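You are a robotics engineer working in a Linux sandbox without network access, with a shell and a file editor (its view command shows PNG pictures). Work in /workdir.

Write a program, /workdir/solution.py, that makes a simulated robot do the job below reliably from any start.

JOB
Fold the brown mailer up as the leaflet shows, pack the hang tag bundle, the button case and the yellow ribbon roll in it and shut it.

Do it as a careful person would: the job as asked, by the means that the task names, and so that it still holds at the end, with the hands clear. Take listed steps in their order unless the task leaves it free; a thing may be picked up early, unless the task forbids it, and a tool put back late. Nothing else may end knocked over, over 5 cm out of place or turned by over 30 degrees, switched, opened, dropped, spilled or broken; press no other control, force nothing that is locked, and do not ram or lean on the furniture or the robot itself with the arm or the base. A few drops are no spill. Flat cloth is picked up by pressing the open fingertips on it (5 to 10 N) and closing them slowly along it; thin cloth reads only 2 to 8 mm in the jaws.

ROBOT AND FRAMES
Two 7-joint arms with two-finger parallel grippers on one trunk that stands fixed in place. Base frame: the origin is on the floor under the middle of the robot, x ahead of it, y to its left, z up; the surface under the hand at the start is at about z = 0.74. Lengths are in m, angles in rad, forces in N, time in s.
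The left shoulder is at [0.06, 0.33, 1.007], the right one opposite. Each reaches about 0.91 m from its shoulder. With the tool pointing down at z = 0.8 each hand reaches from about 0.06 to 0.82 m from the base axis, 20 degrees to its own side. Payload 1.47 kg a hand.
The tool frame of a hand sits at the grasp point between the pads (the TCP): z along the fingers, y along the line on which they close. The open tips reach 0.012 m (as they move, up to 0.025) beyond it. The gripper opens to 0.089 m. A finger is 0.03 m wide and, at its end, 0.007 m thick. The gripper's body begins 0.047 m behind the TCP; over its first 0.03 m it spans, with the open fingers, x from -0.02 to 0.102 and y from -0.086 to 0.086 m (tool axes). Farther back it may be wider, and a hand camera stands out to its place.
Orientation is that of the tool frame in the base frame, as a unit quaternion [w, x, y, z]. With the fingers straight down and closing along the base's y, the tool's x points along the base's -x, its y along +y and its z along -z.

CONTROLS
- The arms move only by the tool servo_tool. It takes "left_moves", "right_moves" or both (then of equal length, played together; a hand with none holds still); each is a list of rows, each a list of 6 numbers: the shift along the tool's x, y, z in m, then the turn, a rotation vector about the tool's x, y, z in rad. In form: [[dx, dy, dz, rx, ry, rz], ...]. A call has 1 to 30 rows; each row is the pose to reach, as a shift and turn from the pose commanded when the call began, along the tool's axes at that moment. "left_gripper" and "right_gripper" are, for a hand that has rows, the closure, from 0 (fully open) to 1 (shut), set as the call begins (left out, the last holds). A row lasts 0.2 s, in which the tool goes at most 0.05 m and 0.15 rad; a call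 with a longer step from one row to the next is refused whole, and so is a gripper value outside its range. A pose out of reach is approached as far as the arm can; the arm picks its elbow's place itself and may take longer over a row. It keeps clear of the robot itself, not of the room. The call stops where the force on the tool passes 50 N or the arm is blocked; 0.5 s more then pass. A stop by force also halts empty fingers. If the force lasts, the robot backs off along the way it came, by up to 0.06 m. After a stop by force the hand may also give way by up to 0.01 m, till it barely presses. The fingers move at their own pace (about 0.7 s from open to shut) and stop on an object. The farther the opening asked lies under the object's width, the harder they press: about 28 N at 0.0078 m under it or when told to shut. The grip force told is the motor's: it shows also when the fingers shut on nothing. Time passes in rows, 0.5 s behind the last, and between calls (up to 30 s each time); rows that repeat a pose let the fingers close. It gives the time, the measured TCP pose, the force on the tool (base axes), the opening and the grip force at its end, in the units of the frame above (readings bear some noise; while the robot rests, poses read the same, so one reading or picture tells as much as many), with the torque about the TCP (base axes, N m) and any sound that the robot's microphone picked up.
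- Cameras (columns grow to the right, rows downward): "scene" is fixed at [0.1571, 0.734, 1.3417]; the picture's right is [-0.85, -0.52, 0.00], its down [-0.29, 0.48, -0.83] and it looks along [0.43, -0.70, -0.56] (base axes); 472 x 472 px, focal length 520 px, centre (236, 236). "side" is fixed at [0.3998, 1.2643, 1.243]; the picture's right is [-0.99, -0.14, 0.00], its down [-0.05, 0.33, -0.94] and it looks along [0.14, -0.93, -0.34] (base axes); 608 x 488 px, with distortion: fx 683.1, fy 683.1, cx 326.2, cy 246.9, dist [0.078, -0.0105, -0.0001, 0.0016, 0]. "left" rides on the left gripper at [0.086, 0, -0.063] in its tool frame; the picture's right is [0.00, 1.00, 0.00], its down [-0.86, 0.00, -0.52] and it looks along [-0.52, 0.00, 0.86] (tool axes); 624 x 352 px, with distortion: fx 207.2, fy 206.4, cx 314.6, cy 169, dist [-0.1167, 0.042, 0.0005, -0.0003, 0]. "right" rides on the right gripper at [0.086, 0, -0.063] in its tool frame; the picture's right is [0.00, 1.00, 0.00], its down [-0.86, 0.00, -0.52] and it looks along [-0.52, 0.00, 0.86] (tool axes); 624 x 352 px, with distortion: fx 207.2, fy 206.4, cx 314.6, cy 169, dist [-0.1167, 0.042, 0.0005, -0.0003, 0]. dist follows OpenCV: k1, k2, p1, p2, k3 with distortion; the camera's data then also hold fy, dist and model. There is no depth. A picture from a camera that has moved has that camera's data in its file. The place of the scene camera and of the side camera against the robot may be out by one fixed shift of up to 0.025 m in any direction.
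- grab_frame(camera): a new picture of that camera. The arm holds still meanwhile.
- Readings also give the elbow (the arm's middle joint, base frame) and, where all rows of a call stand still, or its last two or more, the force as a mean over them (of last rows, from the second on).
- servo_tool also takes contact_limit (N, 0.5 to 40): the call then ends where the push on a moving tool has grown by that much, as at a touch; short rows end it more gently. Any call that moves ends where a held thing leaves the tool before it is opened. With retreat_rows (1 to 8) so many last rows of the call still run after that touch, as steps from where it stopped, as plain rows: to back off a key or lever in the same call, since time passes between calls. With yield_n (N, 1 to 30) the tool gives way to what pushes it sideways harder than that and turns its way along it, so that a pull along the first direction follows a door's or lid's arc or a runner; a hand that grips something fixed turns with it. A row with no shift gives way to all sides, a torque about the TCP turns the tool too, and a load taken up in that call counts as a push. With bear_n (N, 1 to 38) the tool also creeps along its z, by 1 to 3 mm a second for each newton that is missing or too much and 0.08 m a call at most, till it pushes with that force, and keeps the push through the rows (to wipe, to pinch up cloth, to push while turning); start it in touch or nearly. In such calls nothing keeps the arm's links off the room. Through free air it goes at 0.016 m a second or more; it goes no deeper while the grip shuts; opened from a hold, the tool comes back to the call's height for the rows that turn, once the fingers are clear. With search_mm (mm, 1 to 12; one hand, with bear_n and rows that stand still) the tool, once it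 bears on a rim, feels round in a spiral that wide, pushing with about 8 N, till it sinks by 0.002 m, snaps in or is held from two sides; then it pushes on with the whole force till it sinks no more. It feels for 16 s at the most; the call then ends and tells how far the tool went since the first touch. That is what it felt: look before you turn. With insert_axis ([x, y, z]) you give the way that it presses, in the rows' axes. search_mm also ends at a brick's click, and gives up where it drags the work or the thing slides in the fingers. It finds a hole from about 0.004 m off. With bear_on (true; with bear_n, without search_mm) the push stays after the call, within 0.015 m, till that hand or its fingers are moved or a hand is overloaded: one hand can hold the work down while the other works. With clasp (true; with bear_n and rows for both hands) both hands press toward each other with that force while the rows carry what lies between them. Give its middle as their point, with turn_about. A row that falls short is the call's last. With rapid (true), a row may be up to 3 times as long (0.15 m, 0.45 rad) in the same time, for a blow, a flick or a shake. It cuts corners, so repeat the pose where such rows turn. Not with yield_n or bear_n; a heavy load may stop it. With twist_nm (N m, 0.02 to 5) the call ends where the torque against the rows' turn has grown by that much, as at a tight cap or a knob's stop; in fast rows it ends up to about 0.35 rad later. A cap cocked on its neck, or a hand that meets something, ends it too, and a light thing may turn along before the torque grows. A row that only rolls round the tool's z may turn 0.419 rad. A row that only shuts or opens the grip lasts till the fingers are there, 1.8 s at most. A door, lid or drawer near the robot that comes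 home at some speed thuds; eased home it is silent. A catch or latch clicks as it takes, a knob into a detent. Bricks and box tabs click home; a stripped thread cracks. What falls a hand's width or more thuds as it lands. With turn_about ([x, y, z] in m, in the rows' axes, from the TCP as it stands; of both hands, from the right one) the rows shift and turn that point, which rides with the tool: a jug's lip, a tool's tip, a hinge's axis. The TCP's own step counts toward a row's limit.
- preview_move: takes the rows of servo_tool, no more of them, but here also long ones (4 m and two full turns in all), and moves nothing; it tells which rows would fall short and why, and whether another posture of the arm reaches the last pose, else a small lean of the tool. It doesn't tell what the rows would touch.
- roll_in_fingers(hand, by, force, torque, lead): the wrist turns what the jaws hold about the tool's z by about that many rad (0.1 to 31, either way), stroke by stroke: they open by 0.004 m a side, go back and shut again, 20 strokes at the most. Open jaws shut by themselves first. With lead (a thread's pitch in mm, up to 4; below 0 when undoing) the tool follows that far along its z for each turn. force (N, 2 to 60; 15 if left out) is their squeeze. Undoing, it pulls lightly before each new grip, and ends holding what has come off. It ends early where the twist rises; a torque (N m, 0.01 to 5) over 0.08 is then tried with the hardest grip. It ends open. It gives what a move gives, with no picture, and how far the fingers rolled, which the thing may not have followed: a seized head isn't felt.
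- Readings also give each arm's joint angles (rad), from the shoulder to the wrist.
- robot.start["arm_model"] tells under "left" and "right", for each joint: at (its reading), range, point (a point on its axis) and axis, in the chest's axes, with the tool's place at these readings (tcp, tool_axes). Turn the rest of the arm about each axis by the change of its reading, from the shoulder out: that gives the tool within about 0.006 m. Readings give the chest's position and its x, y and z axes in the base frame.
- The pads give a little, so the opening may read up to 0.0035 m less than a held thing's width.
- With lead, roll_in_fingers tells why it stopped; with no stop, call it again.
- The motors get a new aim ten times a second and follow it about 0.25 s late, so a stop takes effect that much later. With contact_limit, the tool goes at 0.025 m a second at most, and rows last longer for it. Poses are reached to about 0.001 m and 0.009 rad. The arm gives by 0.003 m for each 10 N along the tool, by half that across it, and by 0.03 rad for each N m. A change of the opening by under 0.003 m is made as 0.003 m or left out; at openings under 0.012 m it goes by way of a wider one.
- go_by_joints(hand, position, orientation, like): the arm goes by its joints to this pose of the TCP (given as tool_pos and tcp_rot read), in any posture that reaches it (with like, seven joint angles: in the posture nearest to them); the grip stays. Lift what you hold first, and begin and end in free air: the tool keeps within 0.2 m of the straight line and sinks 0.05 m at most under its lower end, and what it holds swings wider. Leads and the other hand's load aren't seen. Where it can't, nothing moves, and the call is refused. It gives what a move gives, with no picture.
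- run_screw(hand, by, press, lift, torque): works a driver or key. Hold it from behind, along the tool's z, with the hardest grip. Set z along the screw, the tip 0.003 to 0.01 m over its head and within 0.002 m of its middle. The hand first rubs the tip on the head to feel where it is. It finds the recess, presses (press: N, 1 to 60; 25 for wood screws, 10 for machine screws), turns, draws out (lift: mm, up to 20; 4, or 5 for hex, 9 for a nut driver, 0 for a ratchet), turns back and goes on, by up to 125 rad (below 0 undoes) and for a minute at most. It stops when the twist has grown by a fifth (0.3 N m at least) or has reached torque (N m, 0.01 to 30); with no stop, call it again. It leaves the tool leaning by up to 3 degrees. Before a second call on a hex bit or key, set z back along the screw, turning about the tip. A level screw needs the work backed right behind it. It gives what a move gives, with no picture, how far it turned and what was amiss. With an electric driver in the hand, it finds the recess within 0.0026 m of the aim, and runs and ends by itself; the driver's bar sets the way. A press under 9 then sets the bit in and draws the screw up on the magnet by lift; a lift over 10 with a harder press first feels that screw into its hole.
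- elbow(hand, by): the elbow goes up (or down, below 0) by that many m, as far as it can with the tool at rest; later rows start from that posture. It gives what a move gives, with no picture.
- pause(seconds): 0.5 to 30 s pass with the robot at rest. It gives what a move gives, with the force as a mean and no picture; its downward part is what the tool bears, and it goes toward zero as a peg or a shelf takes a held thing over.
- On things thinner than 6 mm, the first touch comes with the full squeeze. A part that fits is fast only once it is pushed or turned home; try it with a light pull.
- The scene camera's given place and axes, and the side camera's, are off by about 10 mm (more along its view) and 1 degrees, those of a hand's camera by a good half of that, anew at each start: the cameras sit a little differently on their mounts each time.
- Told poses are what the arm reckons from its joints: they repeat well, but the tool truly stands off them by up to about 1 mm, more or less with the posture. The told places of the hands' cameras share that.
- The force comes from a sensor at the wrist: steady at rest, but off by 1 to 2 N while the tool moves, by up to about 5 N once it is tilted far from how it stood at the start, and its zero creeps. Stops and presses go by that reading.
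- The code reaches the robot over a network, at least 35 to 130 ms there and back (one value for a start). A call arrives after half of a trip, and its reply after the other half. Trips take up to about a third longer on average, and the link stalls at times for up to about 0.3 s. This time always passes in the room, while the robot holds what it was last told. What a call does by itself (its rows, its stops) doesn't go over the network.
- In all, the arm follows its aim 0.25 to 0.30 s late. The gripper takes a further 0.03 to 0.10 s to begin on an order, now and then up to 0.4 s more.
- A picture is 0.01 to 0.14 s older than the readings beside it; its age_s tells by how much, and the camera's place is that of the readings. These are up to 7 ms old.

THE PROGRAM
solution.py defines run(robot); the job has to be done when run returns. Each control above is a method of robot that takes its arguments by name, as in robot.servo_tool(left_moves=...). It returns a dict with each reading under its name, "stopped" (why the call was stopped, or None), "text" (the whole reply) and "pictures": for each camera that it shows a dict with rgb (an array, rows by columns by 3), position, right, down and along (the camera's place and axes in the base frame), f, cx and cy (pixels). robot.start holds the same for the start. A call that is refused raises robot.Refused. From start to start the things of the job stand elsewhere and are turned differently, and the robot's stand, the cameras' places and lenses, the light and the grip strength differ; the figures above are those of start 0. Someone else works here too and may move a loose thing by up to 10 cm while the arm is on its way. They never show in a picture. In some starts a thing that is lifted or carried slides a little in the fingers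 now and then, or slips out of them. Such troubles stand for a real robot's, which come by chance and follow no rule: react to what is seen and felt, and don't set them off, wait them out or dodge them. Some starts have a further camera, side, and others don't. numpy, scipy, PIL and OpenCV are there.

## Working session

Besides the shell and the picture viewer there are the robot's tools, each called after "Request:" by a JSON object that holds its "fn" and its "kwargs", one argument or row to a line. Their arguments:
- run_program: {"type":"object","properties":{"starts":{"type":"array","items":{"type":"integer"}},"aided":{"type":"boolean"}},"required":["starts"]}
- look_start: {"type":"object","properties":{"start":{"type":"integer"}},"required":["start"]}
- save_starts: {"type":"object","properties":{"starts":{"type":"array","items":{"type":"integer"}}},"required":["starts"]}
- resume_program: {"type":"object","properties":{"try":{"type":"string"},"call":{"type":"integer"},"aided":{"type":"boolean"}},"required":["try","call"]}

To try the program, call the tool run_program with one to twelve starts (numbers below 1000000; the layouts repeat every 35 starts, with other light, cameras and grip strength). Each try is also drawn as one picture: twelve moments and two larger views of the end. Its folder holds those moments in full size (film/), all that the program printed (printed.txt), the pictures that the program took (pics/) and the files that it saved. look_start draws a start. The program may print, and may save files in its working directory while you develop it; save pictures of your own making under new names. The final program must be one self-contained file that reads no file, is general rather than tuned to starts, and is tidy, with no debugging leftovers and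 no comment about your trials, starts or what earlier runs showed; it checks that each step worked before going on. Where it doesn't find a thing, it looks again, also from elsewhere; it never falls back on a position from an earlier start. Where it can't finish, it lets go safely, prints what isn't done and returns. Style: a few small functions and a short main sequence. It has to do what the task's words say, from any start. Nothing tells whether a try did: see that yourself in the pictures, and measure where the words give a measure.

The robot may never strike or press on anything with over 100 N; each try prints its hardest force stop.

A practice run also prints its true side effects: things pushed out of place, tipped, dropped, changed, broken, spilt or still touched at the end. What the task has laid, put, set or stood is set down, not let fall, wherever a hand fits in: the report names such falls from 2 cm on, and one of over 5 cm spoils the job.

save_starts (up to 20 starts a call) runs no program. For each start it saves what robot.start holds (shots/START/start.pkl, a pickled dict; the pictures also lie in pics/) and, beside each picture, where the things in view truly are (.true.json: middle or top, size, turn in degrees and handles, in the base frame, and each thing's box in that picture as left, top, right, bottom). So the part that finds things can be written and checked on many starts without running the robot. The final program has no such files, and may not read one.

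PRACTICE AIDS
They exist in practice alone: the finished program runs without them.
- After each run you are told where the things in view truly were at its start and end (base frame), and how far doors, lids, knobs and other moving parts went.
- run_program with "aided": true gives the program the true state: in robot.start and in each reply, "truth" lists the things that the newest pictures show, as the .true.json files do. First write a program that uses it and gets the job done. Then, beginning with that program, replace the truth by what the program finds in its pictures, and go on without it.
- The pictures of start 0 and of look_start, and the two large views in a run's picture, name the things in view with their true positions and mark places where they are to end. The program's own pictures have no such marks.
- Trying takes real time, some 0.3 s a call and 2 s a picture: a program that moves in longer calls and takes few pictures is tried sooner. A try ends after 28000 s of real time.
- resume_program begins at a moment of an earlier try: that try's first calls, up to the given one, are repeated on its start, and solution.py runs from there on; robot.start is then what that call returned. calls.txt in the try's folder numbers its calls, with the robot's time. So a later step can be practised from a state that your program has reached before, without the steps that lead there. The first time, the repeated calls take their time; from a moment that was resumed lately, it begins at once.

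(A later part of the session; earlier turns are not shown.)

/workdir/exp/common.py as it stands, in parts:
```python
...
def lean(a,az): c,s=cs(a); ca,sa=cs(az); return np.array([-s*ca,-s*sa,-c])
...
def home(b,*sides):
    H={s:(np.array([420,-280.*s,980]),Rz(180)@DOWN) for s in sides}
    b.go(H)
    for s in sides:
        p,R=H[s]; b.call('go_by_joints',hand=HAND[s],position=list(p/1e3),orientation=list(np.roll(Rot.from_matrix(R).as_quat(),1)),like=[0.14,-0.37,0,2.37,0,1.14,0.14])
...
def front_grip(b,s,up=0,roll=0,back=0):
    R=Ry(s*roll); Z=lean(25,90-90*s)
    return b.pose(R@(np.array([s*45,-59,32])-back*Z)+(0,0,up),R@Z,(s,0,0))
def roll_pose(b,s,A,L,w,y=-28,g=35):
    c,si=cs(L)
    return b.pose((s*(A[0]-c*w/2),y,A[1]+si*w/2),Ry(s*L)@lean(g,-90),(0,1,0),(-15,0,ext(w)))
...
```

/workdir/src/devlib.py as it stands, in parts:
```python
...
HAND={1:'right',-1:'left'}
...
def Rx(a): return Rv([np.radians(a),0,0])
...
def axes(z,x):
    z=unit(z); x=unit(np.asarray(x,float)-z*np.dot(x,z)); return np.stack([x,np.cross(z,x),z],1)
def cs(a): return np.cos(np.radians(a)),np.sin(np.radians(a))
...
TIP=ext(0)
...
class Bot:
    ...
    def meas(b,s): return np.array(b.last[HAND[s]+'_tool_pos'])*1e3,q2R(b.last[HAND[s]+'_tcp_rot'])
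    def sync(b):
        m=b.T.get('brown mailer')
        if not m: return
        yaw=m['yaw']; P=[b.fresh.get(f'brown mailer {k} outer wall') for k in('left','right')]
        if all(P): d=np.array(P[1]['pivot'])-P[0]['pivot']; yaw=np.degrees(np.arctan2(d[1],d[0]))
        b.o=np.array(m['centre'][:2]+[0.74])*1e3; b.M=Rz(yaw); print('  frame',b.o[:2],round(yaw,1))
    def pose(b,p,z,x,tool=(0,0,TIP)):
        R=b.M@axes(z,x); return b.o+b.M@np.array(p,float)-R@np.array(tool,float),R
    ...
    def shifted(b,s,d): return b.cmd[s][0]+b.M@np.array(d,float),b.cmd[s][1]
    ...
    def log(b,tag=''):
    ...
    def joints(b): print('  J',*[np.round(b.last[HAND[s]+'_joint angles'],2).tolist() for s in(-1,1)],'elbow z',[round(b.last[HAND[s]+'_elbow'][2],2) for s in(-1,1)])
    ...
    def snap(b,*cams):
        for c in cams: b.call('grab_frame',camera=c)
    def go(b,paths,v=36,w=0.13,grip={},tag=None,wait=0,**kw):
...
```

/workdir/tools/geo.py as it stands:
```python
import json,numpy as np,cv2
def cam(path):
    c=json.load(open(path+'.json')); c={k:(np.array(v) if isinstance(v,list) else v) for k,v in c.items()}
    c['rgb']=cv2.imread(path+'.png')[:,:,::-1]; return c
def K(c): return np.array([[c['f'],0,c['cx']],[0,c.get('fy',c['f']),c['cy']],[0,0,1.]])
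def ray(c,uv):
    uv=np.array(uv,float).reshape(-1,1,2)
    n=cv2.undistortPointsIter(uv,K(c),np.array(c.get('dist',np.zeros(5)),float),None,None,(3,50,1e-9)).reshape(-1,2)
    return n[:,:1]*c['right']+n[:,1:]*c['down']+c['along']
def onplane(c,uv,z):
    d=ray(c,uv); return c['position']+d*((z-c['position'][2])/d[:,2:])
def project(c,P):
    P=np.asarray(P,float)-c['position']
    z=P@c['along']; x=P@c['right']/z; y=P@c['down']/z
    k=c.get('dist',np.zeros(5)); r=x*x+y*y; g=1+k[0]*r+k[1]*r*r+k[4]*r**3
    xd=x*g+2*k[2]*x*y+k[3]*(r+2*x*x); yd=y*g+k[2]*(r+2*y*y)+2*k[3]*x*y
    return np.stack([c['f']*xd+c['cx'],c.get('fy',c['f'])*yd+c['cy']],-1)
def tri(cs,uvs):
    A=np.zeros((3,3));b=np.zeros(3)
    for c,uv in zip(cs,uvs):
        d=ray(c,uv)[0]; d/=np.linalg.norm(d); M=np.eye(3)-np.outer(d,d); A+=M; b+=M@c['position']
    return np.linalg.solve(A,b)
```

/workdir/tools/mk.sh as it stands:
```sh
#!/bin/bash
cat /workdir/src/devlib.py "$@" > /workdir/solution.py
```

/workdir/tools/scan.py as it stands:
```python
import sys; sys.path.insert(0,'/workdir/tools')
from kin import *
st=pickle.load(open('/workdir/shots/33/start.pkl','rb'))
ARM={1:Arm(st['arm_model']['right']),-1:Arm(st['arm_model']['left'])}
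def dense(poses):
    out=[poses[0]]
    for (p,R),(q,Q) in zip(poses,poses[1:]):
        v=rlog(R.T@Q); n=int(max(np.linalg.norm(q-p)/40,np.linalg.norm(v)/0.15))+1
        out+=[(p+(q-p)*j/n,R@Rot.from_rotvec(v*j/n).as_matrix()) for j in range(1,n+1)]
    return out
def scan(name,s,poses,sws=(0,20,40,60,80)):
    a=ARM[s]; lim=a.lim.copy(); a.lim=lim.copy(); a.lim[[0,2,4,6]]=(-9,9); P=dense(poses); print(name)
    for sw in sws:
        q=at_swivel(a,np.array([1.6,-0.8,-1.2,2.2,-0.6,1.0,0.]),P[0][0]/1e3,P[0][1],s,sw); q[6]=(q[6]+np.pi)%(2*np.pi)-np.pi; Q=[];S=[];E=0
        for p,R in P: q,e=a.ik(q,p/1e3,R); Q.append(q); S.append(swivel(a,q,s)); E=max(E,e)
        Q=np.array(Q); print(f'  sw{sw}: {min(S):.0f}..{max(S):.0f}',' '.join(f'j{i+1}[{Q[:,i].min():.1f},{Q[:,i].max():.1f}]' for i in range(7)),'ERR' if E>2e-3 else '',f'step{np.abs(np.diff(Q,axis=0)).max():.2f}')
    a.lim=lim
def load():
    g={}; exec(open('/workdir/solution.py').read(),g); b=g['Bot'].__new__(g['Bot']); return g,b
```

Request:
{"fn": "resume_program", "kwargs": {
  "try": "036_start33",
  "call": 194,
  "aided": true
}}

```text
start 33: the program ran to its end; ended at 434 s after 13 calls; force stops 0; side effects: trims box front is still touched; picture: runs/037_start33/film.png
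truly, at the start (base frame, m): brown mailer middle [0.428, -0.004, 0.741], turned -92.0 degrees; hang tag bundle middle [0.49, -0.325, 0.748], turned -37.0 degrees; brown mailer inside top [0.432, -0.005, 0.743], turned -92.0 degrees; button case middle [0.498, 0.416, 0.748], turned 152.0 degrees; yellow ribbon roll middle [0.59, -0.217, 0.748], turned -40.0 degrees; brown mailer left wall top middle [0.434, 0.155, 0.741], turned to 0.0 degrees (shut 90.0, open 0.0); brown mailer left outer wall middle [0.433, 0.12, 0.741], turned to -0.0 degrees (shut 90.0, open 0.0); brown mailer left inner wall middle [0.435, 0.19, 0.741], turned to 0.0 degrees (shut 90.0, open 0.0); brown mailer left back ear middle [0.521, 0.108, 0.741], turned to 0.0 degrees (shut 90.0, open 0.0); brown mailer left front ear middle [0.343, 0.115, 0.741], turned to -0.0 degrees (shut 90.0, open 0.0); brown mailer right inner wall middle [0.42, -0.198, 0.741], turned to 0.0 degrees (shut 90.0, open 0.0); brown mailer right wall top middle [0.421, -0.164, 0.741], turned to 0.0 degrees (shut 90.0, open 0.0); brown mailer back wall middle [0.518, -0.008, 0.741], turned to -0.0 degrees (shut 90.0, open 0.0); brown mailer right outer wall middle [0.423, -0.129, 0.741], turned to -0.0 degrees (shut 90.0, open 0.0); brown mailer front wall middle [0.337, -0.001, 0.741], turned to 0.0 degrees (shut 90.0, open 0.0); brown mailer left lid wing middle [0.612, 0.094, 0.741], turned to 0.0 degrees (shut 90.0, open 0.0)
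truly, at the end (base frame, m): brown mailer middle [0.501, 0.0, 0.742], turned -89.0 degrees; hang tag bundle middle [0.49, -0.28, 0.748], turned -37.0 degrees; brown mailer inside top [0.506, 0.0, 0.743], turned -89.0 degrees; button case middle [0.498, 0.416, 0.748], turned 152.0 degrees; yellow ribbon roll middle [0.594, -0.217, 0.748], turned -43.0 degrees; brown mailer right front ear middle [0.469, -0.091, 0.772], turned to 89.5 degrees (shut 90.0, open 0.0); brown mailer left wall top middle [0.501, 0.09, 0.806], turned to 69.9 degrees (shut 90.0, open 0.0); brown mailer front wall middle [0.442, -0.001, 0.773], turned to 89.5 degrees (shut 90.0, open 0.0); brown mailer right inner wall middle [0.502, -0.085, 0.776], turned to 105.0 degrees (shut 90.0, open 0.0); brown mailer left lid wing middle [0.568, 0.106, 0.862], turned to -0.4 degrees (shut 90.0, open 0.0); brown mailer right wall top middle [0.503, -0.091, 0.806], turned to 70.3 degrees (shut 90.0, open 0.0); brown mailer right outer wall middle [0.502, -0.094, 0.774], turned to 89.6 degrees (shut 90.0, open 0.0); brown mailer left inner wall middle [0.501, 0.085, 0.776], turned to 107.0 degrees (shut 90.0, open 0.0); brown mailer left outer wall middle [0.501, 0.093, 0.774], turned to 89.7 degrees (shut 90.0, open 0.0); brown mailer left back ear middle [0.538, 0.09, 0.775], turned to 89.6 degrees (shut 90.0, open 0.0); brown mailer left front ear middle [0.468, 0.089, 0.772], turned to 89.5 degrees (shut 90.0, open 0.0)
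truly, parts that move: brown mailer left wall top turns from 90 (shut) to 0 (open) degrees: 0 at the start, 0 to 94.3 on the way, 69.9 at the end; brown mailer left outer wall turns from 90 (shut) to 0 (open) degrees: -0 at the start, -0 to 90.7 on the way, 89.7 at the end; brown mailer left inner wall turns from 90 (shut) to 0 (open) degrees: 0 at the start, 0 to 108 on the way, 107 at the end; brown mailer left back ear turns from 90 (shut) to 0 (open) degrees: 0 at the start, 0 to 93.2 on the way, 89.6 at the end; brown mailer left front ear turns from 90 (shut) to 0 (open) degrees: -0 at the start, -0 to 100.6 on the way, 89.5 at the end; brown mailer right inner wall turns from 90 (shut) to 0 (open) degrees: 0 at the start, 0 to 107.9 on the way, 105 at the end; brown mailer right wall top turns from 90 (shut) to 0 (open) degrees: 0 at the start, 0 to 70.3 on the way, 70.3 at the end; brown mailer back wall turns from 90 (shut) to 0 (open) degrees: -0 at the start, -0 to 82.9 on the way, 82.9 at the end
  frame [501.   0.] -89.7
#0 | l[-90   9  96]F[-0.5 -0.4 -0.2]w0 r[ 45 -59  32]F[-0.1  0.9 -0.4]w3 m[0 0 2]y-89t0 F90 eLB90 eLF90 Li107 Lo90 Lt70 eRF90 Ri106 Ro90 Rt70 tabl(83.9,3.1) tabr(82.5,3.3)
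#4 pinch L4| l[-89  -9  19]F[ 1.7 -1.  -0.3]w12 r[ 44 -58  32]F[-2.8  1.6  0. ]w3 m[0 1 2]y-89t0 F89 eLB90 eLF90 Li108 Lo90 Lt70 eRB90 eRF90 Ri106 Ro90 Rt70 tabl(83.9,3.1) tabr(82.2,3.2)
#5 open| l[-91  -8  19]F[-0.4 -0.4 -0.4]w23 r[ 45 -59  32]F[-0.4  0.9 -0.4]w3 m[0 0 2]y-90t0 F90 eLB90 eLF90 Li108 Lo90 Lt70 eRB90 eRF90 Ri106 Ro90 Rt70 tabl(83.8,3.2) tabr(82.1,3.3)
#9 z62| l[-89  10  74]F[-2.3 -2.5  8.6]w0 r[ 45 -59  32]F[ 0.   1.9 -1.8]w3 m[1 1 2]y-90t0 F90 eLB90 eLF90 Li107 Lo90 Lt70 eRF90 Ri105 Ro90 Rt70 tabl(83.7,3.1) tabr(82.0,3.2)
#10 z59| l[-89  10  74]F[-3.1 -3.9 14.1]w0 r[ 45 -59  31]F[-0.1  2.1 -2.1]w3 m[1 1 2]y-90t0 F90 eLB90 eLF90 Li107 Lo90 Lt70 eRF90 Ri105 Ro90 Rt70 tabl(83.7,3.1) tabr(81.9,3.3)
#11 z56| l[-89  10  73]F[-2.8 -5.7 19.6]w0 r[ 45 -59  32]F[-0.3  2.2 -2.2]w3 m[1 1 2]y-90t0 F90 eLB90 eLF90 Li107 Lo90 Lt70 eRF90 Ri105 Ro90 Rt70 tabl(83.6,3.1) tabr(81.8,3.3)
#12 z53| l[-88  10  73]F[-3.8 -5.7 24.5]w0 r[ 45 -59  31]F[-0.2  2.3 -2.6]w3 m[1 1 2]y-90t0 F90 eLB91 eLF90 Li107 Lo90 Lt70 eRF90 Ri105 Ro90 Rt70 tabl(83.4,3.1) tabr(81.8,3.3)
#13 up| l[-89  10  96]F[-0.5 -0.2 -0.3]w0 r[ 45 -59  32]F[-0.2  0.9 -0.2]w3 m[0 0 2]y-90t0 F90 eLB90 eLF90 Li107 Lo90 Lt70 eRF90 Ri105 Ro90 Rt70 tabl(83.6,3.1) tabr(81.8,3.3)
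```

```bash
cd /workdir && python3 -c "
import pickle
for run,h in (('035_start33','right'),('037_start33','left')):
  R=pickle.load(open(f'runs/{run}/rec.pkl','rb'))
  for n,k,r in R[1:14]:
    if n=='servo_tool': print(k.get(h+'_gripper'),r[h+'_gripper_width'],r[h+'_grasp_force'],r[h+'_moment'])
"; cat > exp/s3.py <<'E'
def pinch(b,s,L,g=10):
    b.go({s:roll_pose(b,s,(102,70),0,24,-42,28)},grip={s:24},wait=2)
    b.go({s:roll_pose(b,s,(102,11),0,24,-22,28)},v=15)
    b.go({s:roll_pose(b,s,(95,11),L,10,-22,28)},v=15)
    b.go({},grip={s:g},wait=4,tag='pinch L%d'%L)
    b.go({s:b.shifted(s,(0,0,3))},wait=4,tag='up3')
    b.go({s:b.shifted(s,(0,0,-3))},wait=4,tag='dn3')
    b.go({s:b.shifted(s,(0,0,-5))},wait=4,tag='dn8')
    b.go({s:b.shifted(s,(0,0,5))},wait=4,tag='up')
    b.go({},grip={s:24},wait=4,tag='open')
    b.go({s:b.shifted(s,(0,-30,70))})
def press_top(b,s):
    P=lambda z,y=-4: b.pose((s*90,y,z),lean(25,-90),(0,1,0),(-15,0,TIP))
    b.go({s:P(80)},grip={s:0},wait=2)
    b.go({s:P(70)})
    for z in (62,59,56,53): b.go({s:P(z)},v=3,wait=2,tag='z%d'%z)
    b.go({s:P(90)},tag='up')
def main(b):
    b.log()
    b.go({},grip={1:30},wait=3,tag='let'); b.go({1:front_grip(b,1,back=70)})
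    pinch(b,-1,0,0); press_top(b,-1)
E
tools/mk.sh exp/common.py exp/s3.py
```

```text
None 0.0481 1.2 [0.12, -0.19, 0.09]
0.5777777777777777 0.0368 2.3 [0.16, -0.16, 0.09]
0.6666666666666666 0.0299 1.0 [0.2, -0.13, 0.12]
None 0.0299 1.1 [0.18, -0.17, 0.11]
0.711111111111111 0.0265 3.7 [0.14, -0.21, 0.06]
0.7555555555555555 0.0239 8.2 [0.21, -0.17, 0.1]
0.8 0.0205 8.4 [0.36, -0.27, 0.05]
0.8444444444444444 0.014 5.6 [0.22, -0.17, 0.12]
0.8888888888888888 0.0113 4.8 [0.1, -0.17, 0.1]
0.7333333333333334 0.0237 0.2 [0.1, -0.2, 0.07]
None 0.0237 0.0 [0.12, -0.16, 0.09]
0.7333333333333334 0.0239 0.2 [-0.07, -0.06, -0.04]
None 0.0239 0.1 [-0.09, -0.09, -0.05]
None 0.0239 0.0 [-0.09, 0.03, -0.04]
0.8888888888888888 0.012 10.8 [0.02, -0.03, -0.06]
0.7333333333333334 0.0232 0.0 [-0.07, -0.07, -0.03]
None 0.0232 0.1 [-0.07, -0.03, -0.03]
1.0 0.0 20.8 [-0.09, -0.05, -0.04]
None 0.0 20.6 [-0.11, -0.05, -0.04]
None 0.0 20.5 [-0.09, 0.05, -0.06]
None 0.0 20.5 [-0.07, 0.11, -0.05]
None 0.0 21.0 [-0.1, 0.18, -0.06]
None 0.0 20.1 [-0.09, 0.2, -0.07]
None 0.0 20.4 [-0.07, -0.05, -0.02]
```

Request:
{"fn": "resume_program", "kwargs": {
  "try": "036_start33",
  "call": 194,
  "aided": true
}}

```text
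start 33: the program ran to its end; ended at 444 s after 19 calls; force stops 0; side effects: none; picture: runs/038_start33/film.png
truly, at the start (base frame, m): brown mailer middle [0.428, -0.004, 0.741], turned -92.0 degrees; hang tag bundle middle [0.49, -0.325, 0.748], turned -37.0 degrees; brown mailer inside top [0.432, -0.005, 0.743], turned -92.0 degrees; button case middle [0.498, 0.416, 0.748], turned 152.0 degrees; yellow ribbon roll middle [0.59, -0.217, 0.748], turned -40.0 degrees; brown mailer left wall top middle [0.434, 0.155, 0.741], turned to 0.0 degrees (shut 90.0, open 0.0); brown mailer left outer wall middle [0.433, 0.12, 0.741], turned to -0.0 degrees (shut 90.0, open 0.0); brown mailer left inner wall middle [0.435, 0.19, 0.741], turned to 0.0 degrees (shut 90.0, open 0.0); brown mailer left back ear middle [0.521, 0.108, 0.741], turned to 0.0 degrees (shut 90.0, open 0.0); brown mailer left front ear middle [0.343, 0.115, 0.741], turned to -0.0 degrees (shut 90.0, open 0.0); brown mailer right inner wall middle [0.42, -0.198, 0.741], turned to 0.0 degrees (shut 90.0, open 0.0); brown mailer right wall top middle [0.421, -0.164, 0.741], turned to 0.0 degrees (shut 90.0, open 0.0); brown mailer back wall middle [0.518, -0.008, 0.741], turned to -0.0 degrees (shut 90.0, open 0.0); brown mailer right outer wall middle [0.423, -0.129, 0.741], turned to -0.0 degrees (shut 90.0, open 0.0); brown mailer front wall middle [0.337, -0.001, 0.741], turned to 0.0 degrees (shut 90.0, open 0.0); brown mailer left lid wing middle [0.612, 0.094, 0.741], turned to 0.0 degrees (shut 90.0, open 0.0)
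truly, at the end (base frame, m): brown mailer middle [0.501, 0.0, 0.741], turned -90.0 degrees; hang tag bundle middle [0.49, -0.28, 0.748], turned -37.0 degrees; brown mailer inside top [0.505, 0.0, 0.743], turned -90.0 degrees; button case middle [0.498, 0.416, 0.748], turned 152.0 degrees; yellow ribbon roll middle [0.594, -0.217, 0.748], turned -43.0 degrees; brown mailer left wall top middle [0.501, 0.09, 0.806], turned to 69.5 degrees (shut 90.0, open 0.0); brown mailer left lid wing middle [0.564, 0.106, 0.862], turned to -0.4 degrees (shut 90.0, open 0.0); brown mailer right wall top middle [0.501, -0.09, 0.806], turned to 70.2 degrees (shut 90.0, open 0.0); brown mailer left inner wall middle [0.501, 0.087, 0.776], turned to 109.1 degrees (shut 90.0, open 0.0); brown mailer left outer wall middle [0.501, 0.094, 0.773], turned to 89.9 degrees (shut 90.0, open 0.0); brown mailer left back ear middle [0.537, 0.09, 0.774], turned to 89.5 degrees (shut 90.0, open 0.0); brown mailer left front ear middle [0.468, 0.09, 0.772], turned to 89.6 degrees (shut 90.0, open 0.0); brown mailer right inner wall middle [0.501, -0.084, 0.776], turned to 105.2 degrees (shut 90.0, open 0.0); brown mailer right outer wall middle [0.501, -0.093, 0.773], turned to 89.6 degrees (shut 90.0, open 0.0); brown mailer lid middle [0.564, 0.0, 0.862], turned to 7.9 degrees (shut 90.0, open 0.0); brown mailer front wall middle [0.442, 0.0, 0.773], turned to 89.4 degrees (shut 90.0, open 0.0)
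truly, parts that move: brown mailer left wall top turns from 90 (shut) to 0 (open) degrees: 0 at the start, 0 to 70.2 on the way, 69.5 at the end; brown mailer left outer wall turns from 90 (shut) to 0 (open) degrees: -0 at the start, -0 to 90.4 on the way, 89.9 at the end; brown mailer left inner wall turns from 90 (shut) to 0 (open) degrees: 0 at the start, 0 to 110.3 on the way, 109.1 at the end; brown mailer left back ear turns from 90 (shut) to 0 (open) degrees: 0 at the start, 0 to 90 on the way, 89.5 at the end; brown mailer left front ear turns from 90 (shut) to 0 (open) degrees: -0 at the start, -0 to 89.6 on the way, 89.6 at the end; brown mailer right inner wall turns from 90 (shut) to 0 (open) degrees: 0 at the start, 0 to 106.1 on the way, 105.2 at the end; brown mailer right wall top turns from 90 (shut) to 0 (open) degrees: 0 at the start, 0 to 70.2 on the way, 70.2 at the end; brown mailer back wall turns from 90 (shut) to 0 (open) degrees: -0 at the start, -0 to 84.6 on the way, 84.6 at the end
  frame [501.   0.] -89.7
#0 | l[-90   9  96]F[-0.5 -0.4 -0.2]w0 r[ 45 -59  32]F[-0.1  0.9 -0.4]w3 m[0 0 2]y-89t0 F90 eLB90 Li107 Lo90 Lt70 lid8 eRB90 Ri106 Ro90 Rt70 tabl(83.9,3.1) tabr(82.5,3.3)
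#1 let| l[-90  10  96]F[-0.5 -0.3 -0.2]w0 r[ 45 -59  32]F[-0.3  1.  -0.1]w30 m[0 0 1]y-89t0 F90 eLB90 Li107 Lo90 Lt70 lid8 eRB90 Ri106 Ro90 Rt70 tabl(83.9,3.1) tabr(82.4,3.3)
#6 pinch L0| l[-90  -8  19]F[-0.7 -0.6 -0.3]w9 r[ 75 -59  95]F[-0.4  0.9 -0.1]w30 m[0 0 2]y-90t0 B85 F90 eLB90 Li110 Lo90 Lt70 Ri106 Ro90 Rt70 tabl(87.0,3.0) tabr(82.5,3.2)
#7 up3| l[-90  -8  22]F[-0.5 -0.5 -1.1]w9 r[ 75 -59  95]F[-0.3  1.  -0.2]w30 m[0 0 4]y-90t0 B85 F90 eLB90 Li110 Lo90 Lt70 Ri106 Ro90 Rt70 tabl(87.0,3.0) tabr(82.3,3.3)
#8 dn3| l[-90  -8  19]F[-0.3  0.3  0.3]w9 r[ 75 -59  95]F[-0.4  0.9 -0.1]w30 m[0 0 2]y-90t0 B85 F90 eLB90 Li110 Lo90 Lt70 Ri106 Ro90 Rt70 tabl(87.1,3.0) tabr(82.3,3.2)
#9 dn8| l[-89  -7  19]F[ 0.1 -1.   7.7]w9 r[ 75 -59  95]F[-0.2  0.6  0.1]w30 m[2 2 2]y-90t0 B85 F90 eLB90 Li110 Lo90 Lt70 Ri106 Ro90 Rt70 tabl(87.0,3.0) tabr(82.2,3.2)
#10 up| l[-90  -8  19]F[-0.8 -0.5 -0.1]w9 r[ 75 -59  95]F[-0.3  0.9 -0.2]w30 m[0 0 2]y-90t0 B85 F90 eLB90 Li110 Lo90 Lt70 Ri106 Ro90 Rt70 tabl(87.1,3.0) tabr(82.1,3.3)
#11 open| l[-90  -8  19]F[-0.5 -0.4 -0.5]w23 r[ 75 -59  95]F[-0.4  0.9  0. ]w30 m[0 0 1]y-90t0 B85 F90 eLB90 Li109 Lo90 Lt69 Ri106 Ro90 Rt70 tabl(85.7,3.1) tabr(82.1,3.2)
#15 z62| l[-90  10  74]F[-1.9 -2.4  8.5]w0 r[ 75 -59  95]F[-0.3  1.  -0.1]w30 m[0 0 1]y-90t0 F90 eLB90 Li109 Lo90 Lt70 lid8 Ri106 Ro90 Rt70 tabl(85.7,3.1) tabr(82.1,3.2)
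#16 z59| l[-89  10  73]F[-2.6 -4.  14. ]w0 r[ 75 -59  95]F[-0.6  1.   0. ]w30 m[0 0 1]y-90t0 F89 eLB90 Li109 Lo90 Lt70 lid8 Ri105 Ro90 Rt70 tabl(85.7,3.1) tabr(82.0,3.3)
#17 z56| l[-89  10  73]F[-2.4 -4.4 19.1]w0 r[ 75 -59  96]F[-0.5  1.  -0.3]w30 m[0 0 1]y-90t0 F89 eLB90 Li110 Lo90 Lt69 lid8 Ri105 Ro90 Rt70 tabl(85.6,3.1) tabr(82.0,3.2)
#18 z53| l[-89  10  73]F[-3.7 -6.  24.6]w0 r[ 75 -59  96]F[-0.3  1.  -0.2]w30 m[0 0 1]y-90t0 F89 eLB90 Li110 Lo90 Lt69 lid8 Ri105 Ro90 Rt70 tabl(85.6,3.0) tabr(81.9,3.3)
#19 up| l[-90   9  96]F[-0.5 -0.2 -0.3]w0 r[ 75 -59  95]F[-0.3  0.9 -0.1]w30 m[0 0 1]y-90t0 F89 eLB90 Li109 Lo90 Lt70 lid8 Ri105 Ro90 Rt70 tabl(85.5,3.1) tabr(81.9,3.3)
```

```bash
cd /workdir && cat > exp/s3.py <<'E'
def pinch(b,s,g,dz):
    b.go({s:roll_pose(b,s,(102,70),0,24,-42,28)},grip={s:24},wait=2)
    b.go({s:roll_pose(b,s,(102,18),0,24,-22,28)},v=15)
    b.go({s:roll_pose(b,s,(95,18),0,10,-22,28)},v=15)
    b.go({},grip={s:g},wait=4,tag='pinch'); print(b.last[HAND[s]+'_grasp_force'])
    for d in dz: b.go({s:b.shifted(s,(0,0,-d))},v=4,wait=2,tag='dn')
    b.go({},grip={s:24},wait=4,tag='open')
    b.go({s:b.shifted(s,(0,-30,80))},tag='up'); print(np.round(b.meas(s)[0]-b.cmd[s][0],1))
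def press_top(b,s):
    P=lambda z,y=-4: b.pose((s*90,y,z),lean(25,-90),(0,1,0),(-15,0,TIP))
    b.go({s:P(80)},grip={s:0},wait=2)
    b.go({s:P(70)})
    for z in (62,59,56): b.go({s:P(z)},v=3,wait=2,tag='z%d'%z)
    b.go({s:P(100)},tag='up')
def main(b):
    b.log()
    b.go({},grip={1:30},wait=3); b.go({1:front_grip(b,1,back=70)}); b.go({1:b.shifted(1,(150,0,60))})
    pinch(b,-1,0,(5,4,3)); press_top(b,-1); b.go({-1:b.shifted(-1,(-150,0,60))})
    b.sync(); pinch(b,1,6,(4,3,3)); press_top(b,1)
E
tools/mk.sh exp/common.py exp/s3.py; sed -i "s/a=' '.join(f\"{SH\[n\[13:\]\]}{t\['now'\]:.0f}\" for n,t in sorted(T.items()) if 'now' in t and abs(t\['now'\])>1.5)/a=' '.join(f\"{SH[n[13:]]}{t['now']:.0f}\" for n,t in sorted(T.items()) if 'now' in t and abs(t['now'])>1.5 and (SH[n[13:]] in('lid','tuck','wL','wR') or abs(t['now']-90)>1.5))/" src/devlib.py; grep -n "SH\[n" src/devlib.py; tools/mk.sh exp/common.py exp/s3.py
```

```text
53:        T=b.fresh; a=' '.join(f"{SH[n[13:]]}{t['now']:.0f}" for n,t in sorted(T.items()) if 'now' in t and abs(t['now'])>1.5 and (SH[n[13:]] in('lid','tuck','wL','wR') or abs(t['now']-90)>1.5))
```

Request:
{"fn": "resume_program", "kwargs": {
  "try": "036_start33",
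  "call": 194,
  "aided": true
}}

```text
start 33: the program ran to its end; ended at 467 s after 34 calls; force stops 0; side effects: none; picture: runs/039_start33/film.png
truly, at the start (base frame, m): brown mailer middle [0.428, -0.004, 0.741], turned -92.0 degrees; hang tag bundle middle [0.49, -0.325, 0.748], turned -37.0 degrees; brown mailer inside top [0.432, -0.005, 0.743], turned -92.0 degrees; button case middle [0.498, 0.416, 0.748], turned 152.0 degrees; yellow ribbon roll middle [0.59, -0.217, 0.748], turned -40.0 degrees; brown mailer left wall top middle [0.434, 0.155, 0.741], turned to 0.0 degrees (shut 90.0, open 0.0); brown mailer left outer wall middle [0.433, 0.12, 0.741], turned to -0.0 degrees (shut 90.0, open 0.0); brown mailer left inner wall middle [0.435, 0.19, 0.741], turned to 0.0 degrees (shut 90.0, open 0.0); brown mailer left back ear middle [0.521, 0.108, 0.741], turned to 0.0 degrees (shut 90.0, open 0.0); brown mailer left front ear middle [0.343, 0.115, 0.741], turned to -0.0 degrees (shut 90.0, open 0.0); brown mailer right inner wall middle [0.42, -0.198, 0.741], turned to 0.0 degrees (shut 90.0, open 0.0); brown mailer right wall top middle [0.421, -0.164, 0.741], turned to 0.0 degrees (shut 90.0, open 0.0); brown mailer back wall middle [0.518, -0.008, 0.741], turned to -0.0 degrees (shut 90.0, open 0.0); brown mailer right outer wall middle [0.423, -0.129, 0.741], turned to -0.0 degrees (shut 90.0, open 0.0); brown mailer front wall middle [0.337, -0.001, 0.741], turned to 0.0 degrees (shut 90.0, open 0.0); brown mailer left lid wing middle [0.612, 0.094, 0.741], turned to 0.0 degrees (shut 90.0, open 0.0)
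truly, at the end (base frame, m): brown mailer middle [0.505, 0.002, 0.741], turned -90.0 degrees; hang tag bundle middle [0.49, -0.28, 0.748], turned -37.0 degrees; brown mailer inside top [0.509, 0.002, 0.743], turned -90.0 degrees; button case middle [0.498, 0.416, 0.748], turned 152.0 degrees; yellow ribbon roll middle [0.594, -0.217, 0.748], turned -43.0 degrees; brown mailer right lid wing middle [0.559, -0.103, 0.862], turned to 0.1 degrees (shut 90.0, open 0.0); brown mailer right wall top middle [0.506, -0.088, 0.805], turned to 84.8 degrees (shut 90.0, open 0.0); brown mailer right inner wall middle [0.506, -0.085, 0.774], turned to 94.5 degrees (shut 90.0, open 0.0); brown mailer right outer wall middle [0.506, -0.092, 0.773], turned to 89.6 degrees (shut 90.0, open 0.0); brown mailer right back ear middle [0.539, -0.088, 0.772], turned to 89.5 degrees (shut 90.0, open 0.0); brown mailer lid middle [0.558, 0.002, 0.862], turned to 7.8 degrees (shut 90.0, open 0.0); brown mailer tuck flap middle [0.547, 0.002, 0.946], turned to 1.2 degrees (shut 90.0, open 0.0); brown mailer front wall middle [0.446, 0.001, 0.773], turned to 89.5 degrees (shut 90.0, open 0.0); brown mailer back wall middle [0.565, 0.002, 0.773], turned to 89.3 degrees (shut 90.0, open 0.0); brown mailer left lid wing middle [0.557, 0.108, 0.862], turned to -0.4 degrees (shut 90.0, open 0.0); brown mailer left wall top middle [0.505, 0.092, 0.805], turned to 82.8 degrees (shut 90.0, open 0.0)
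truly, parts that move: brown mailer left wall top turns from 90 (shut) to 0 (open) degrees: 0 at the start, 0 to 82.8 on the way, 82.8 at the end; brown mailer left outer wall turns from 90 (shut) to 0 (open) degrees: -0 at the start, -0 to 90.4 on the way, 89.6 at the end; brown mailer left inner wall turns from 90 (shut) to 0 (open) degrees: 0 at the start, 0 to 110.3 on the way, 96.5 at the end; brown mailer left back ear turns from 90 (shut) to 0 (open) degrees: 0 at the start, 0 to 90 on the way, 89.5 at the end; brown mailer left front ear turns from 90 (shut) to 0 (open) degrees: -0 at the start, -0 to -0 on the way, -0 at the end; brown mailer right inner wall turns from 90 (shut) to 0 (open) degrees: 0 at the start, 0 to 109.1 on the way, 94.5 at the end; brown mailer right wall top turns from 90 (shut) to 0 (open) degrees: 0 at the start, 0 to 85.1 on the way, 84.8 at the end; brown mailer back wall turns from 90 (shut) to 0 (open) degrees: -0 at the start, -0 to 89.3 on the way, 89.3 at the end
]y-90t0 B85 Li110 Lt70 lid8 Ri106 Rt70 tabl(87.1,3.0) tabr(82.3,3.2)
#10 dn| l[-88  -7  26]F[-2.3 -2.4 23. ]w9 r[225 -59 156]F[-0.4  0.8 -0.1]w30 m[1 2 2]y-90t0 B85 Li109 Lt71 lid8 Ri106 Rt70 tabl(87.1,2.9) tabr(82.2,3.2)
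#11 open| l[-89  -7  26]F[-0.7 -0.2 -0.3]w23 r[225 -58 156]F[-0.1  1.   0.1]w30 m[1 2 1]y-90t0 B84 Li106 Lt73 lid8 Ri106 Rt70 tabl(85.9,2.7) tabr(82.1,3.3)
#12 up| l[-90 -39  93]F[-1.2 -0.1 -0.8]w23 r[225 -58 156]F[-0.4  0.9  0.1]w30 m[1 2 1]y-90t0 B84 Li106 Lt73 lid8 Rt70 tabl(85.9,2.7)
[-0.1  0.4 -0.2]
#15 z62| l[-89  10  73]F[-1.  -1.7  6.3]w0 r[225 -59 156]F[-0.4  1.   0. ]w30 m[1 2 1]y-90t0 B87 Li98 Lt81 lid8 Rt70 tabl(85.9,1.8) heard: click, click
#16 z59| l[-88  10  72]F[-0.7 -2.2 11.8]w0 r[225 -59 156]F[-0.4  0.9  0. ]w30 m[1 2 1]y-90t0 B88 Li98 Lt81 lid8 Rt70 tabl(85.9,1.7)
#17 z56| l[-88  10  72]F[-1.7 -5.  17.6]w0 r[225 -59 156]F[-0.4  1.   0. ]w30 m[1 2 1]y-90t0 B88 Li97 Lt83 lid8 Rt70 tabl(86.5,1.5)
#18 up| l[-89  10 106]F[-0.6 -0.2 -0.3]w0 r[225 -59 156]F[-0.2  1.  -0.2]w30 m[-1  2  1]y-90t0 B88 Li96 Lt83 lid8 Rt70 tabl(85.9,1.6)
  frame [503.   1.] -90.0
#23 pinch| l[-239    7  167]F[-0.6 -0.2 -0.3]w0 r[91 -9 25]F[ 1.  -1.  -1.2]w9 m[0 0 2]y-90t0 B88 Li96 Lt83 lid8 Ri109 Rt71 tabr(87.0,2.9)
13.5
#24 dn| l[-239    7  167]F[-0.5 -0.1 -0.5]w0 r[90 -9 25]F[ 3.2 -4.2  7.8]w9 m[0 0 1]y-90t0 B88 Li96 Lt83 lid8 Ri109 Rt71 tabr(87.1,2.9)
#25 dn| l[-238    7  167]F[-0.5 -0.2 -0.5]w0 r[90 -9 25]F[ 4.3 -5.8 12.4]w10 m[0 0 1]y-90t0 B88 Li96 Lt83 lid8 Ri107 Rt74 tabr(87.1,2.6)
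#26 dn| l[-239    7  167]F[-0.5 -0.2 -0.5]w0 r[89 -7 24]F[ 3.3 -3.8 13.6]w10 m[-2  2  1]y-90t0 B88 Li96 Lt83 lid8 Ri101 Rt79 tabr(87.1,2.0)
#27 open| l[-239    7  167]F[-0.5  0.  -0.5]w0 r[89 -7 24]F[ 1.2 -1.  -1.2]w24 m[-2  2  1]y-90t0 B88 Li96 Lt83 lid8 Ri100 Rt80 tabr(85.8,2.0)
#28 up| l[-238    7  167]F[-0.3  0.1 -0.2]w0 r[ 90 -40  95]F[ 1.1 -0.9 -1.1]w24 m[-2  2  1]y-90t0 B88 Lt83 lid8 Ri100 Rt80 tabr(85.8,2.0)
[-0.4  0.  -0.4]
#31 z62| l[-238    7  167]F[-0.3  0.1 -0.2]w0 r[89 10 72]F[ 1.1 -2.8  6.5]w0 m[-1  2  1]y-90t0 Lt83 lid8 Ri99 Rt81 tabr(85.8,1.8) heard: click, click
#32 z59| l[-238    7  167]F[-0.3  0.1 -0.2]w0 r[88 10 72]F[ 2.7 -5.1 12.1]w0 m[-1  2  1]y-90t0 Lt83 lid8 Ri99 Rt81 tabr(85.9,1.7)
#33 z56| l[-238    6  167]F[-0.3  0.2 -0.2]w0 r[88 10 72]F[ 4.2 -7.4 17.8]w0 m[-1  2  1]y-90t0 Lt83 lid8 Ri95 Rt85 tabr(87.1,1.2)
#34 up| l[-238    7  167]F[-0.3 -0.1 -0.4]w0 r[ 90  10 105]F[ 1.1 -0.7 -0.9]w0 m[-1  2  1]y-90t0 Lt83 lid8 Ri94 Rt85 tabr(85.8,1.4)
```

```bash
cd /workdir && cat > tools/rect.py <<'E'
import sys,json; sys.path.insert(0,'/workdir/tools')
from geo import *
def truth(p):
    t=json.load(open(p+'.true.json')); t=t['things'] if isinstance(t,dict) else t
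    return {x['name']:x for x in t}
def rect(c,o,yaw,X,Y,k,z=0.743):
    xs=np.arange(X[0],X[1],1/k); ys=np.arange(Y[1],Y[0],-1/k); gx,gy=np.meshgrid(xs,ys); a=np.radians(yaw)
    P=np.stack([o[0]+(np.cos(a)*gx-np.sin(a)*gy)/1e3,o[1]+(np.sin(a)*gx+np.cos(a)*gy)/1e3,gx*0+z],-1)
    uv=project(c,P).astype(np.float32); return cv2.remap(c['rgb'],uv[...,0],uv[...,1],cv2.INTER_CUBIC)
if __name__=='__main__':
    out=[]
    for p in sys.argv[1:]:
        c=cam(p); m=truth(p)['brown mailer']; out.append(rect(c,m['centre'],m['yaw'],(-240,240),(-140,310),1.6))
    cv2.imwrite('/workdir/view/a.png',np.hstack(out)[:,:,::-1])
E
python3 tools/rect.py shots/33/pics/000_right shots/0/pics/000_left
```

```text
(no output)
```

View /workdir/view/a.png

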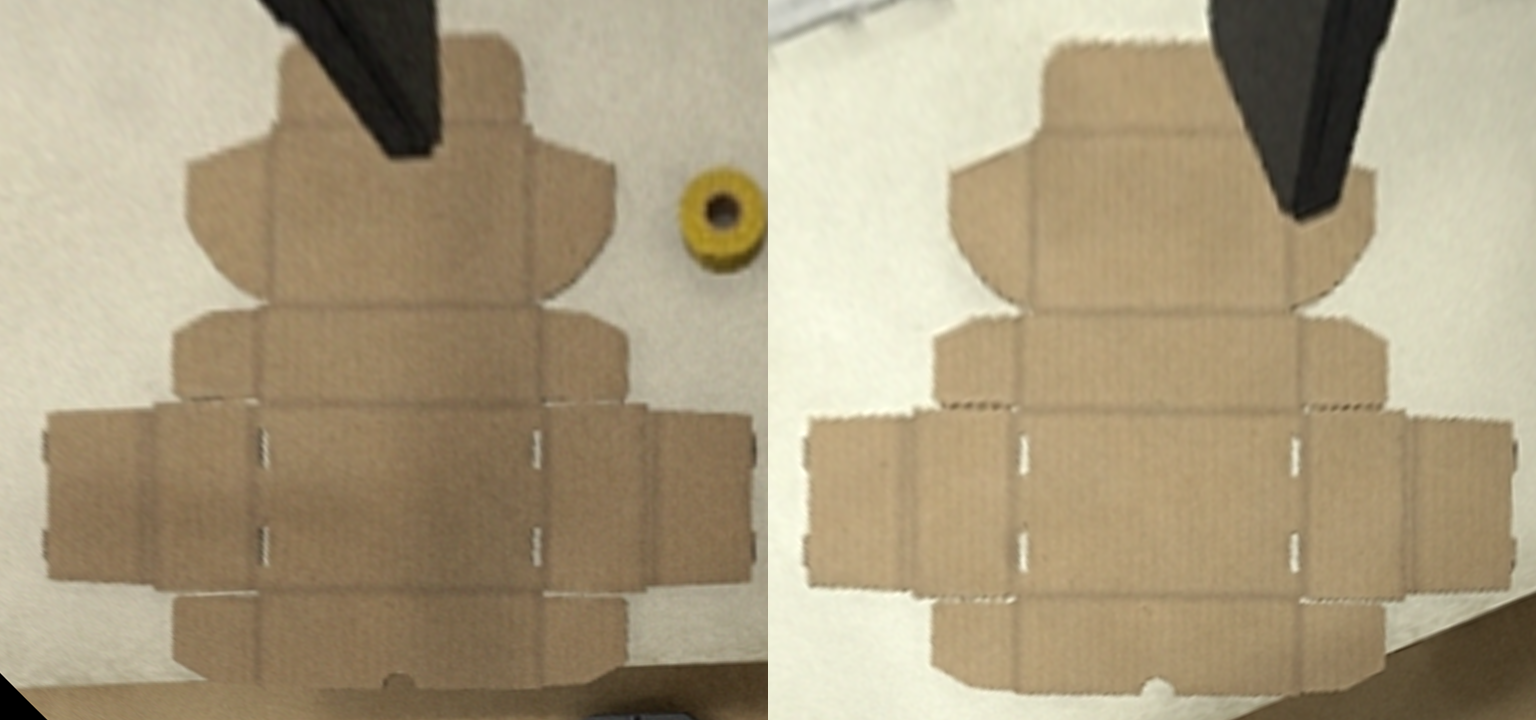

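```bash
cd /workdir && tail -2 runs/039_start33/calls.txt; cat >> exp/common.py <<'E'
def poke(b,P,n,Z,x,gap=0):
    """fingertip against a face through P with outward normal n"""
    R=axes(Z,x); pts=np.array([(i*15,j*5.5,0) for i in(-1,1) for j in(-1,1)])@R.T
    wt=np.exp(-(pts@n)/2); c=wt@pts/wt.sum(); c=c-n*(c@n)
    return b.pose(np.array(P)-c+(1.5+gap-(pts@n).min())*n,Z,x)
def tuck_pose(b,t,gap=0,r=42):
    c,s=cs(t); e=np.array([0,-s,c]); n=np.array([0,c,s])
    Z=Rx(np.interp(t,(0,60,120,180),(-12,15,40,55)))@lean(30,0)
    return poke(b,np.array([20,59,179])+r*e,n,Z,(0,0,1) if 0 else (1,0,0),gap)
def wing_hold(b,s,back=0):
    Z=lean(50,90-90*s); return b.pose(np.array([s*103,59,128])-back*Z,Z,(0,0,1))
E
cat > exp/s3.py <<'E'
def main(b):
    b.go({1:b.shifted(1,(80,-30,80))}); home(b,1,-1); b.snap('right'); b.sync(); b.log()
    b.go({-1:wing_hold(b,-1,70),1:tuck_pose(b,0,25,90)},grip={-1:50,1:0}); b.joints()
    b.go({-1:wing_hold(b,-1),1:tuck_pose(b,0,25)},v=15); b.go({},grip={-1:0},wait=4,tag='grip'); b.snap('side')
    for T in((0,20,40,60),(80,100,120),(130,140),(150,160),(170,176)):
        b.go({1:[tuck_pose(b,t) for t in T]},v=10,tag=str(T[-1]))
    b.snap('side'); b.go({},grip={1:0},wait=35,tag='dwell'); b.joints()
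    b.go({1:[tuck_pose(b,t) for t in range(170,79,-10)]},v=12,tag='80')
    b.go({1:b.shifted(1,(60,0,30))},wait=10,tag='out'); b.snap('side')
E
tools/mk.sh exp/common.py exp/s3.py; python3 - <<'E'
import sys; sys.path.insert(0,'/workdir/tools')
from scan import *
g,b=load()
for x in(450,505,560):
    b.o=np.array([x,0,740.]); b.M=g['Rz'](-90)
    scan(f'tuck{x}',1,[g['tuck_pose'](b,0,25,90)]+[g['tuck_pose'](b,t) for t in range(0,180,10)],(20,60))
    scan('hold',-1,[g['wing_hold'](b,-1,70),g['wing_hold'](b,-1)],(20,60))
E
```

```text
227 466.2 s servo_tool
228 467.3 s servo_tool
tuck450
  sw20: -23..21 j1[2.1,2.9] j2[-0.4,0.4] j3[-2.2,-1.4] j4[1.6,2.5] j5[0.2,2.8] j6[0.0,1.2] j7[-0.5,2.0]  step0.68
  sw60: -6..59 j1[1.0,2.5] j2[-0.9,0.3] j3[-1.6,-0.4] j4[1.6,2.7] j5[-1.1,-0.1] j6[-0.8,1.3] j7[2.1,2.9]  step0.61
hold
  sw20: 20..26 j1[1.9,2.1] j2[-0.5,-0.3] j3[-1.9,-1.8] j4[2.2,2.3] j5[0.7,0.7] j6[0.7,0.9] j7[-2.0,-2.0]  step0.13
  sw60: 58..60 j1[1.7,1.9] j2[-1.0,-1.0] j3[-1.7,-1.6] j4[2.3,2.3] j5[-0.3,-0.2] j6[0.5,0.7] j7[-1.3,-1.3]  step0.10
tuck505
  sw20: 0..21 j1[2.9,3.6] j2[-0.6,-0.0] j3[-3.1,-2.2] j4[1.3,2.3] j5[0.2,3.0] j6[-0.0,1.3] j7[-1.1,2.0]  step0.82
  sw60: 3..60 j1[2.2,3.5] j2[-1.0,-0.1] j3[-2.9,-1.6] j4[1.3,2.6] j5[-1.0,-0.0] j6[-0.7,1.4] j7[1.8,2.8]  step0.55
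hold
  sw20: 20..25 j1[2.3,2.4] j2[-0.5,-0.4] j3[-2.2,-2.2] j4[2.0,2.1] j5[0.7,0.7] j6[0.7,0.9] j7[-2.0,-1.9]  step0.10
  sw60: 59..60 j1[1.9,2.1] j2[-1.1,-1.0] j3[-1.8,-1.7] j4[2.1,2.1] j5[-0.3,-0.2] j6[0.6,0.8] j7[-1.3,-1.3]  step0.09
tuck560
  sw20: 6..47 j1[2.7,3.2] j2[-0.9,-0.2] j3[-2.7,-1.9] j4[0.8,2.3] j5[0.2,1.0] j6[-0.8,1.5] j7[0.7,2.0]  step0.28
  sw60: -4..60 j1[2.3,3.7] j2[-1.0,-0.3] j3[-3.3,-1.7] j4[0.8,2.4] j5[-1.0,-0.3] j6[-0.7,1.6] j7[2.2,2.7]  step0.65
hold
  sw20: 20..23 j1[2.5,2.6] j2[-0.6,-0.5] j3[-2.4,-2.4] j4[1.8,1.8] j5[0.6,0.6] j6[0.8,1.0] j7[-1.9,-1.9]  step0.08
  sw60: 59..60 j1[2.1,2.2] j2[-1.1,-1.1] j3[-1.9,-1.8] j4[1.8,1.9] j5[-0.2,-0.2] j6[0.7,0.9] j7[-1.4,-1.3]  step0.08
```

```bash
cd /workdir && python3 - <<'E'
s=open('exp/common.py').read()
s=s.replace("""    Z=Rx(np.interp(t,(0,60,120,180),(-12,15,40,55)))@lean(30,0)
    return poke(b,np.array([20,59,179])+r*e,n,Z,(0,0,1) if 0 else (1,0,0),gap)""","""    Z=Rx(np.interp(t,(0,60,120,180),(-3,5,15,20)))@lean(12,0)
    return poke(b,np.array([20,59,179])+r*e,n,Z,(0,1,0),gap)""")
open('exp/common.py','w').write(s)
E
tools/mk.sh exp/common.py exp/s3.py; python3 - <<'E'
import sys; sys.path.insert(0,'/workdir/tools')
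from scan import *
g,b=load()
for x in(450,505,560):
    b.o=np.array([x,0,740.]); b.M=g['Rz'](-90)
    scan(f'tuck{x}',1,[g['tuck_pose'](b,0,25,90)]+[g['tuck_pose'](b,t) for t in range(0,180,10)],(20,60))
E
```

```text
tuck450
  sw20: -4..21 j1[2.8,2.9] j2[-0.4,0.1] j3[-2.3,-2.1] j4[1.5,2.4] j5[-0.3,0.2] j6[0.4,1.3] j7[0.6,0.9]  step0.12
  sw60: 44..60 j1[2.3,2.7] j2[-0.9,-0.7] j3[-1.6,-1.4] j4[1.5,2.3] j5[-1.2,-0.7] j6[0.8,1.5] j7[1.0,1.5]  step0.12
tuck505
  sw20: 4..20 j1[3.1,3.2] j2[-0.6,-0.1] j3[-2.6,-2.5] j4[1.2,2.2] j5[-0.3,-0.0] j6[0.4,1.4] j7[0.6,0.8]  step0.15
  sw60: 44..60 j1[2.4,2.9] j2[-0.9,-0.7] j3[-1.7,-1.6] j4[1.2,2.1] j5[-1.2,-0.7] j6[0.8,1.6] j7[0.9,1.4]  step0.15
tuck560
  sw20: 7..20 j1[3.2,3.4] j2[-0.9,-0.3] j3[-2.7,-2.7] j4[0.6,2.0] j5[-0.2,-0.0] j6[0.4,1.6] j7[0.5,0.7]  step0.33
  sw60: 43..60 j1[2.5,3.2] j2[-1.0,-0.8] j3[-2.0,-1.8] j4[0.6,1.9] j5[-1.1,-0.7] j6[0.8,1.7] j7[0.7,1.2]  step0.34
```

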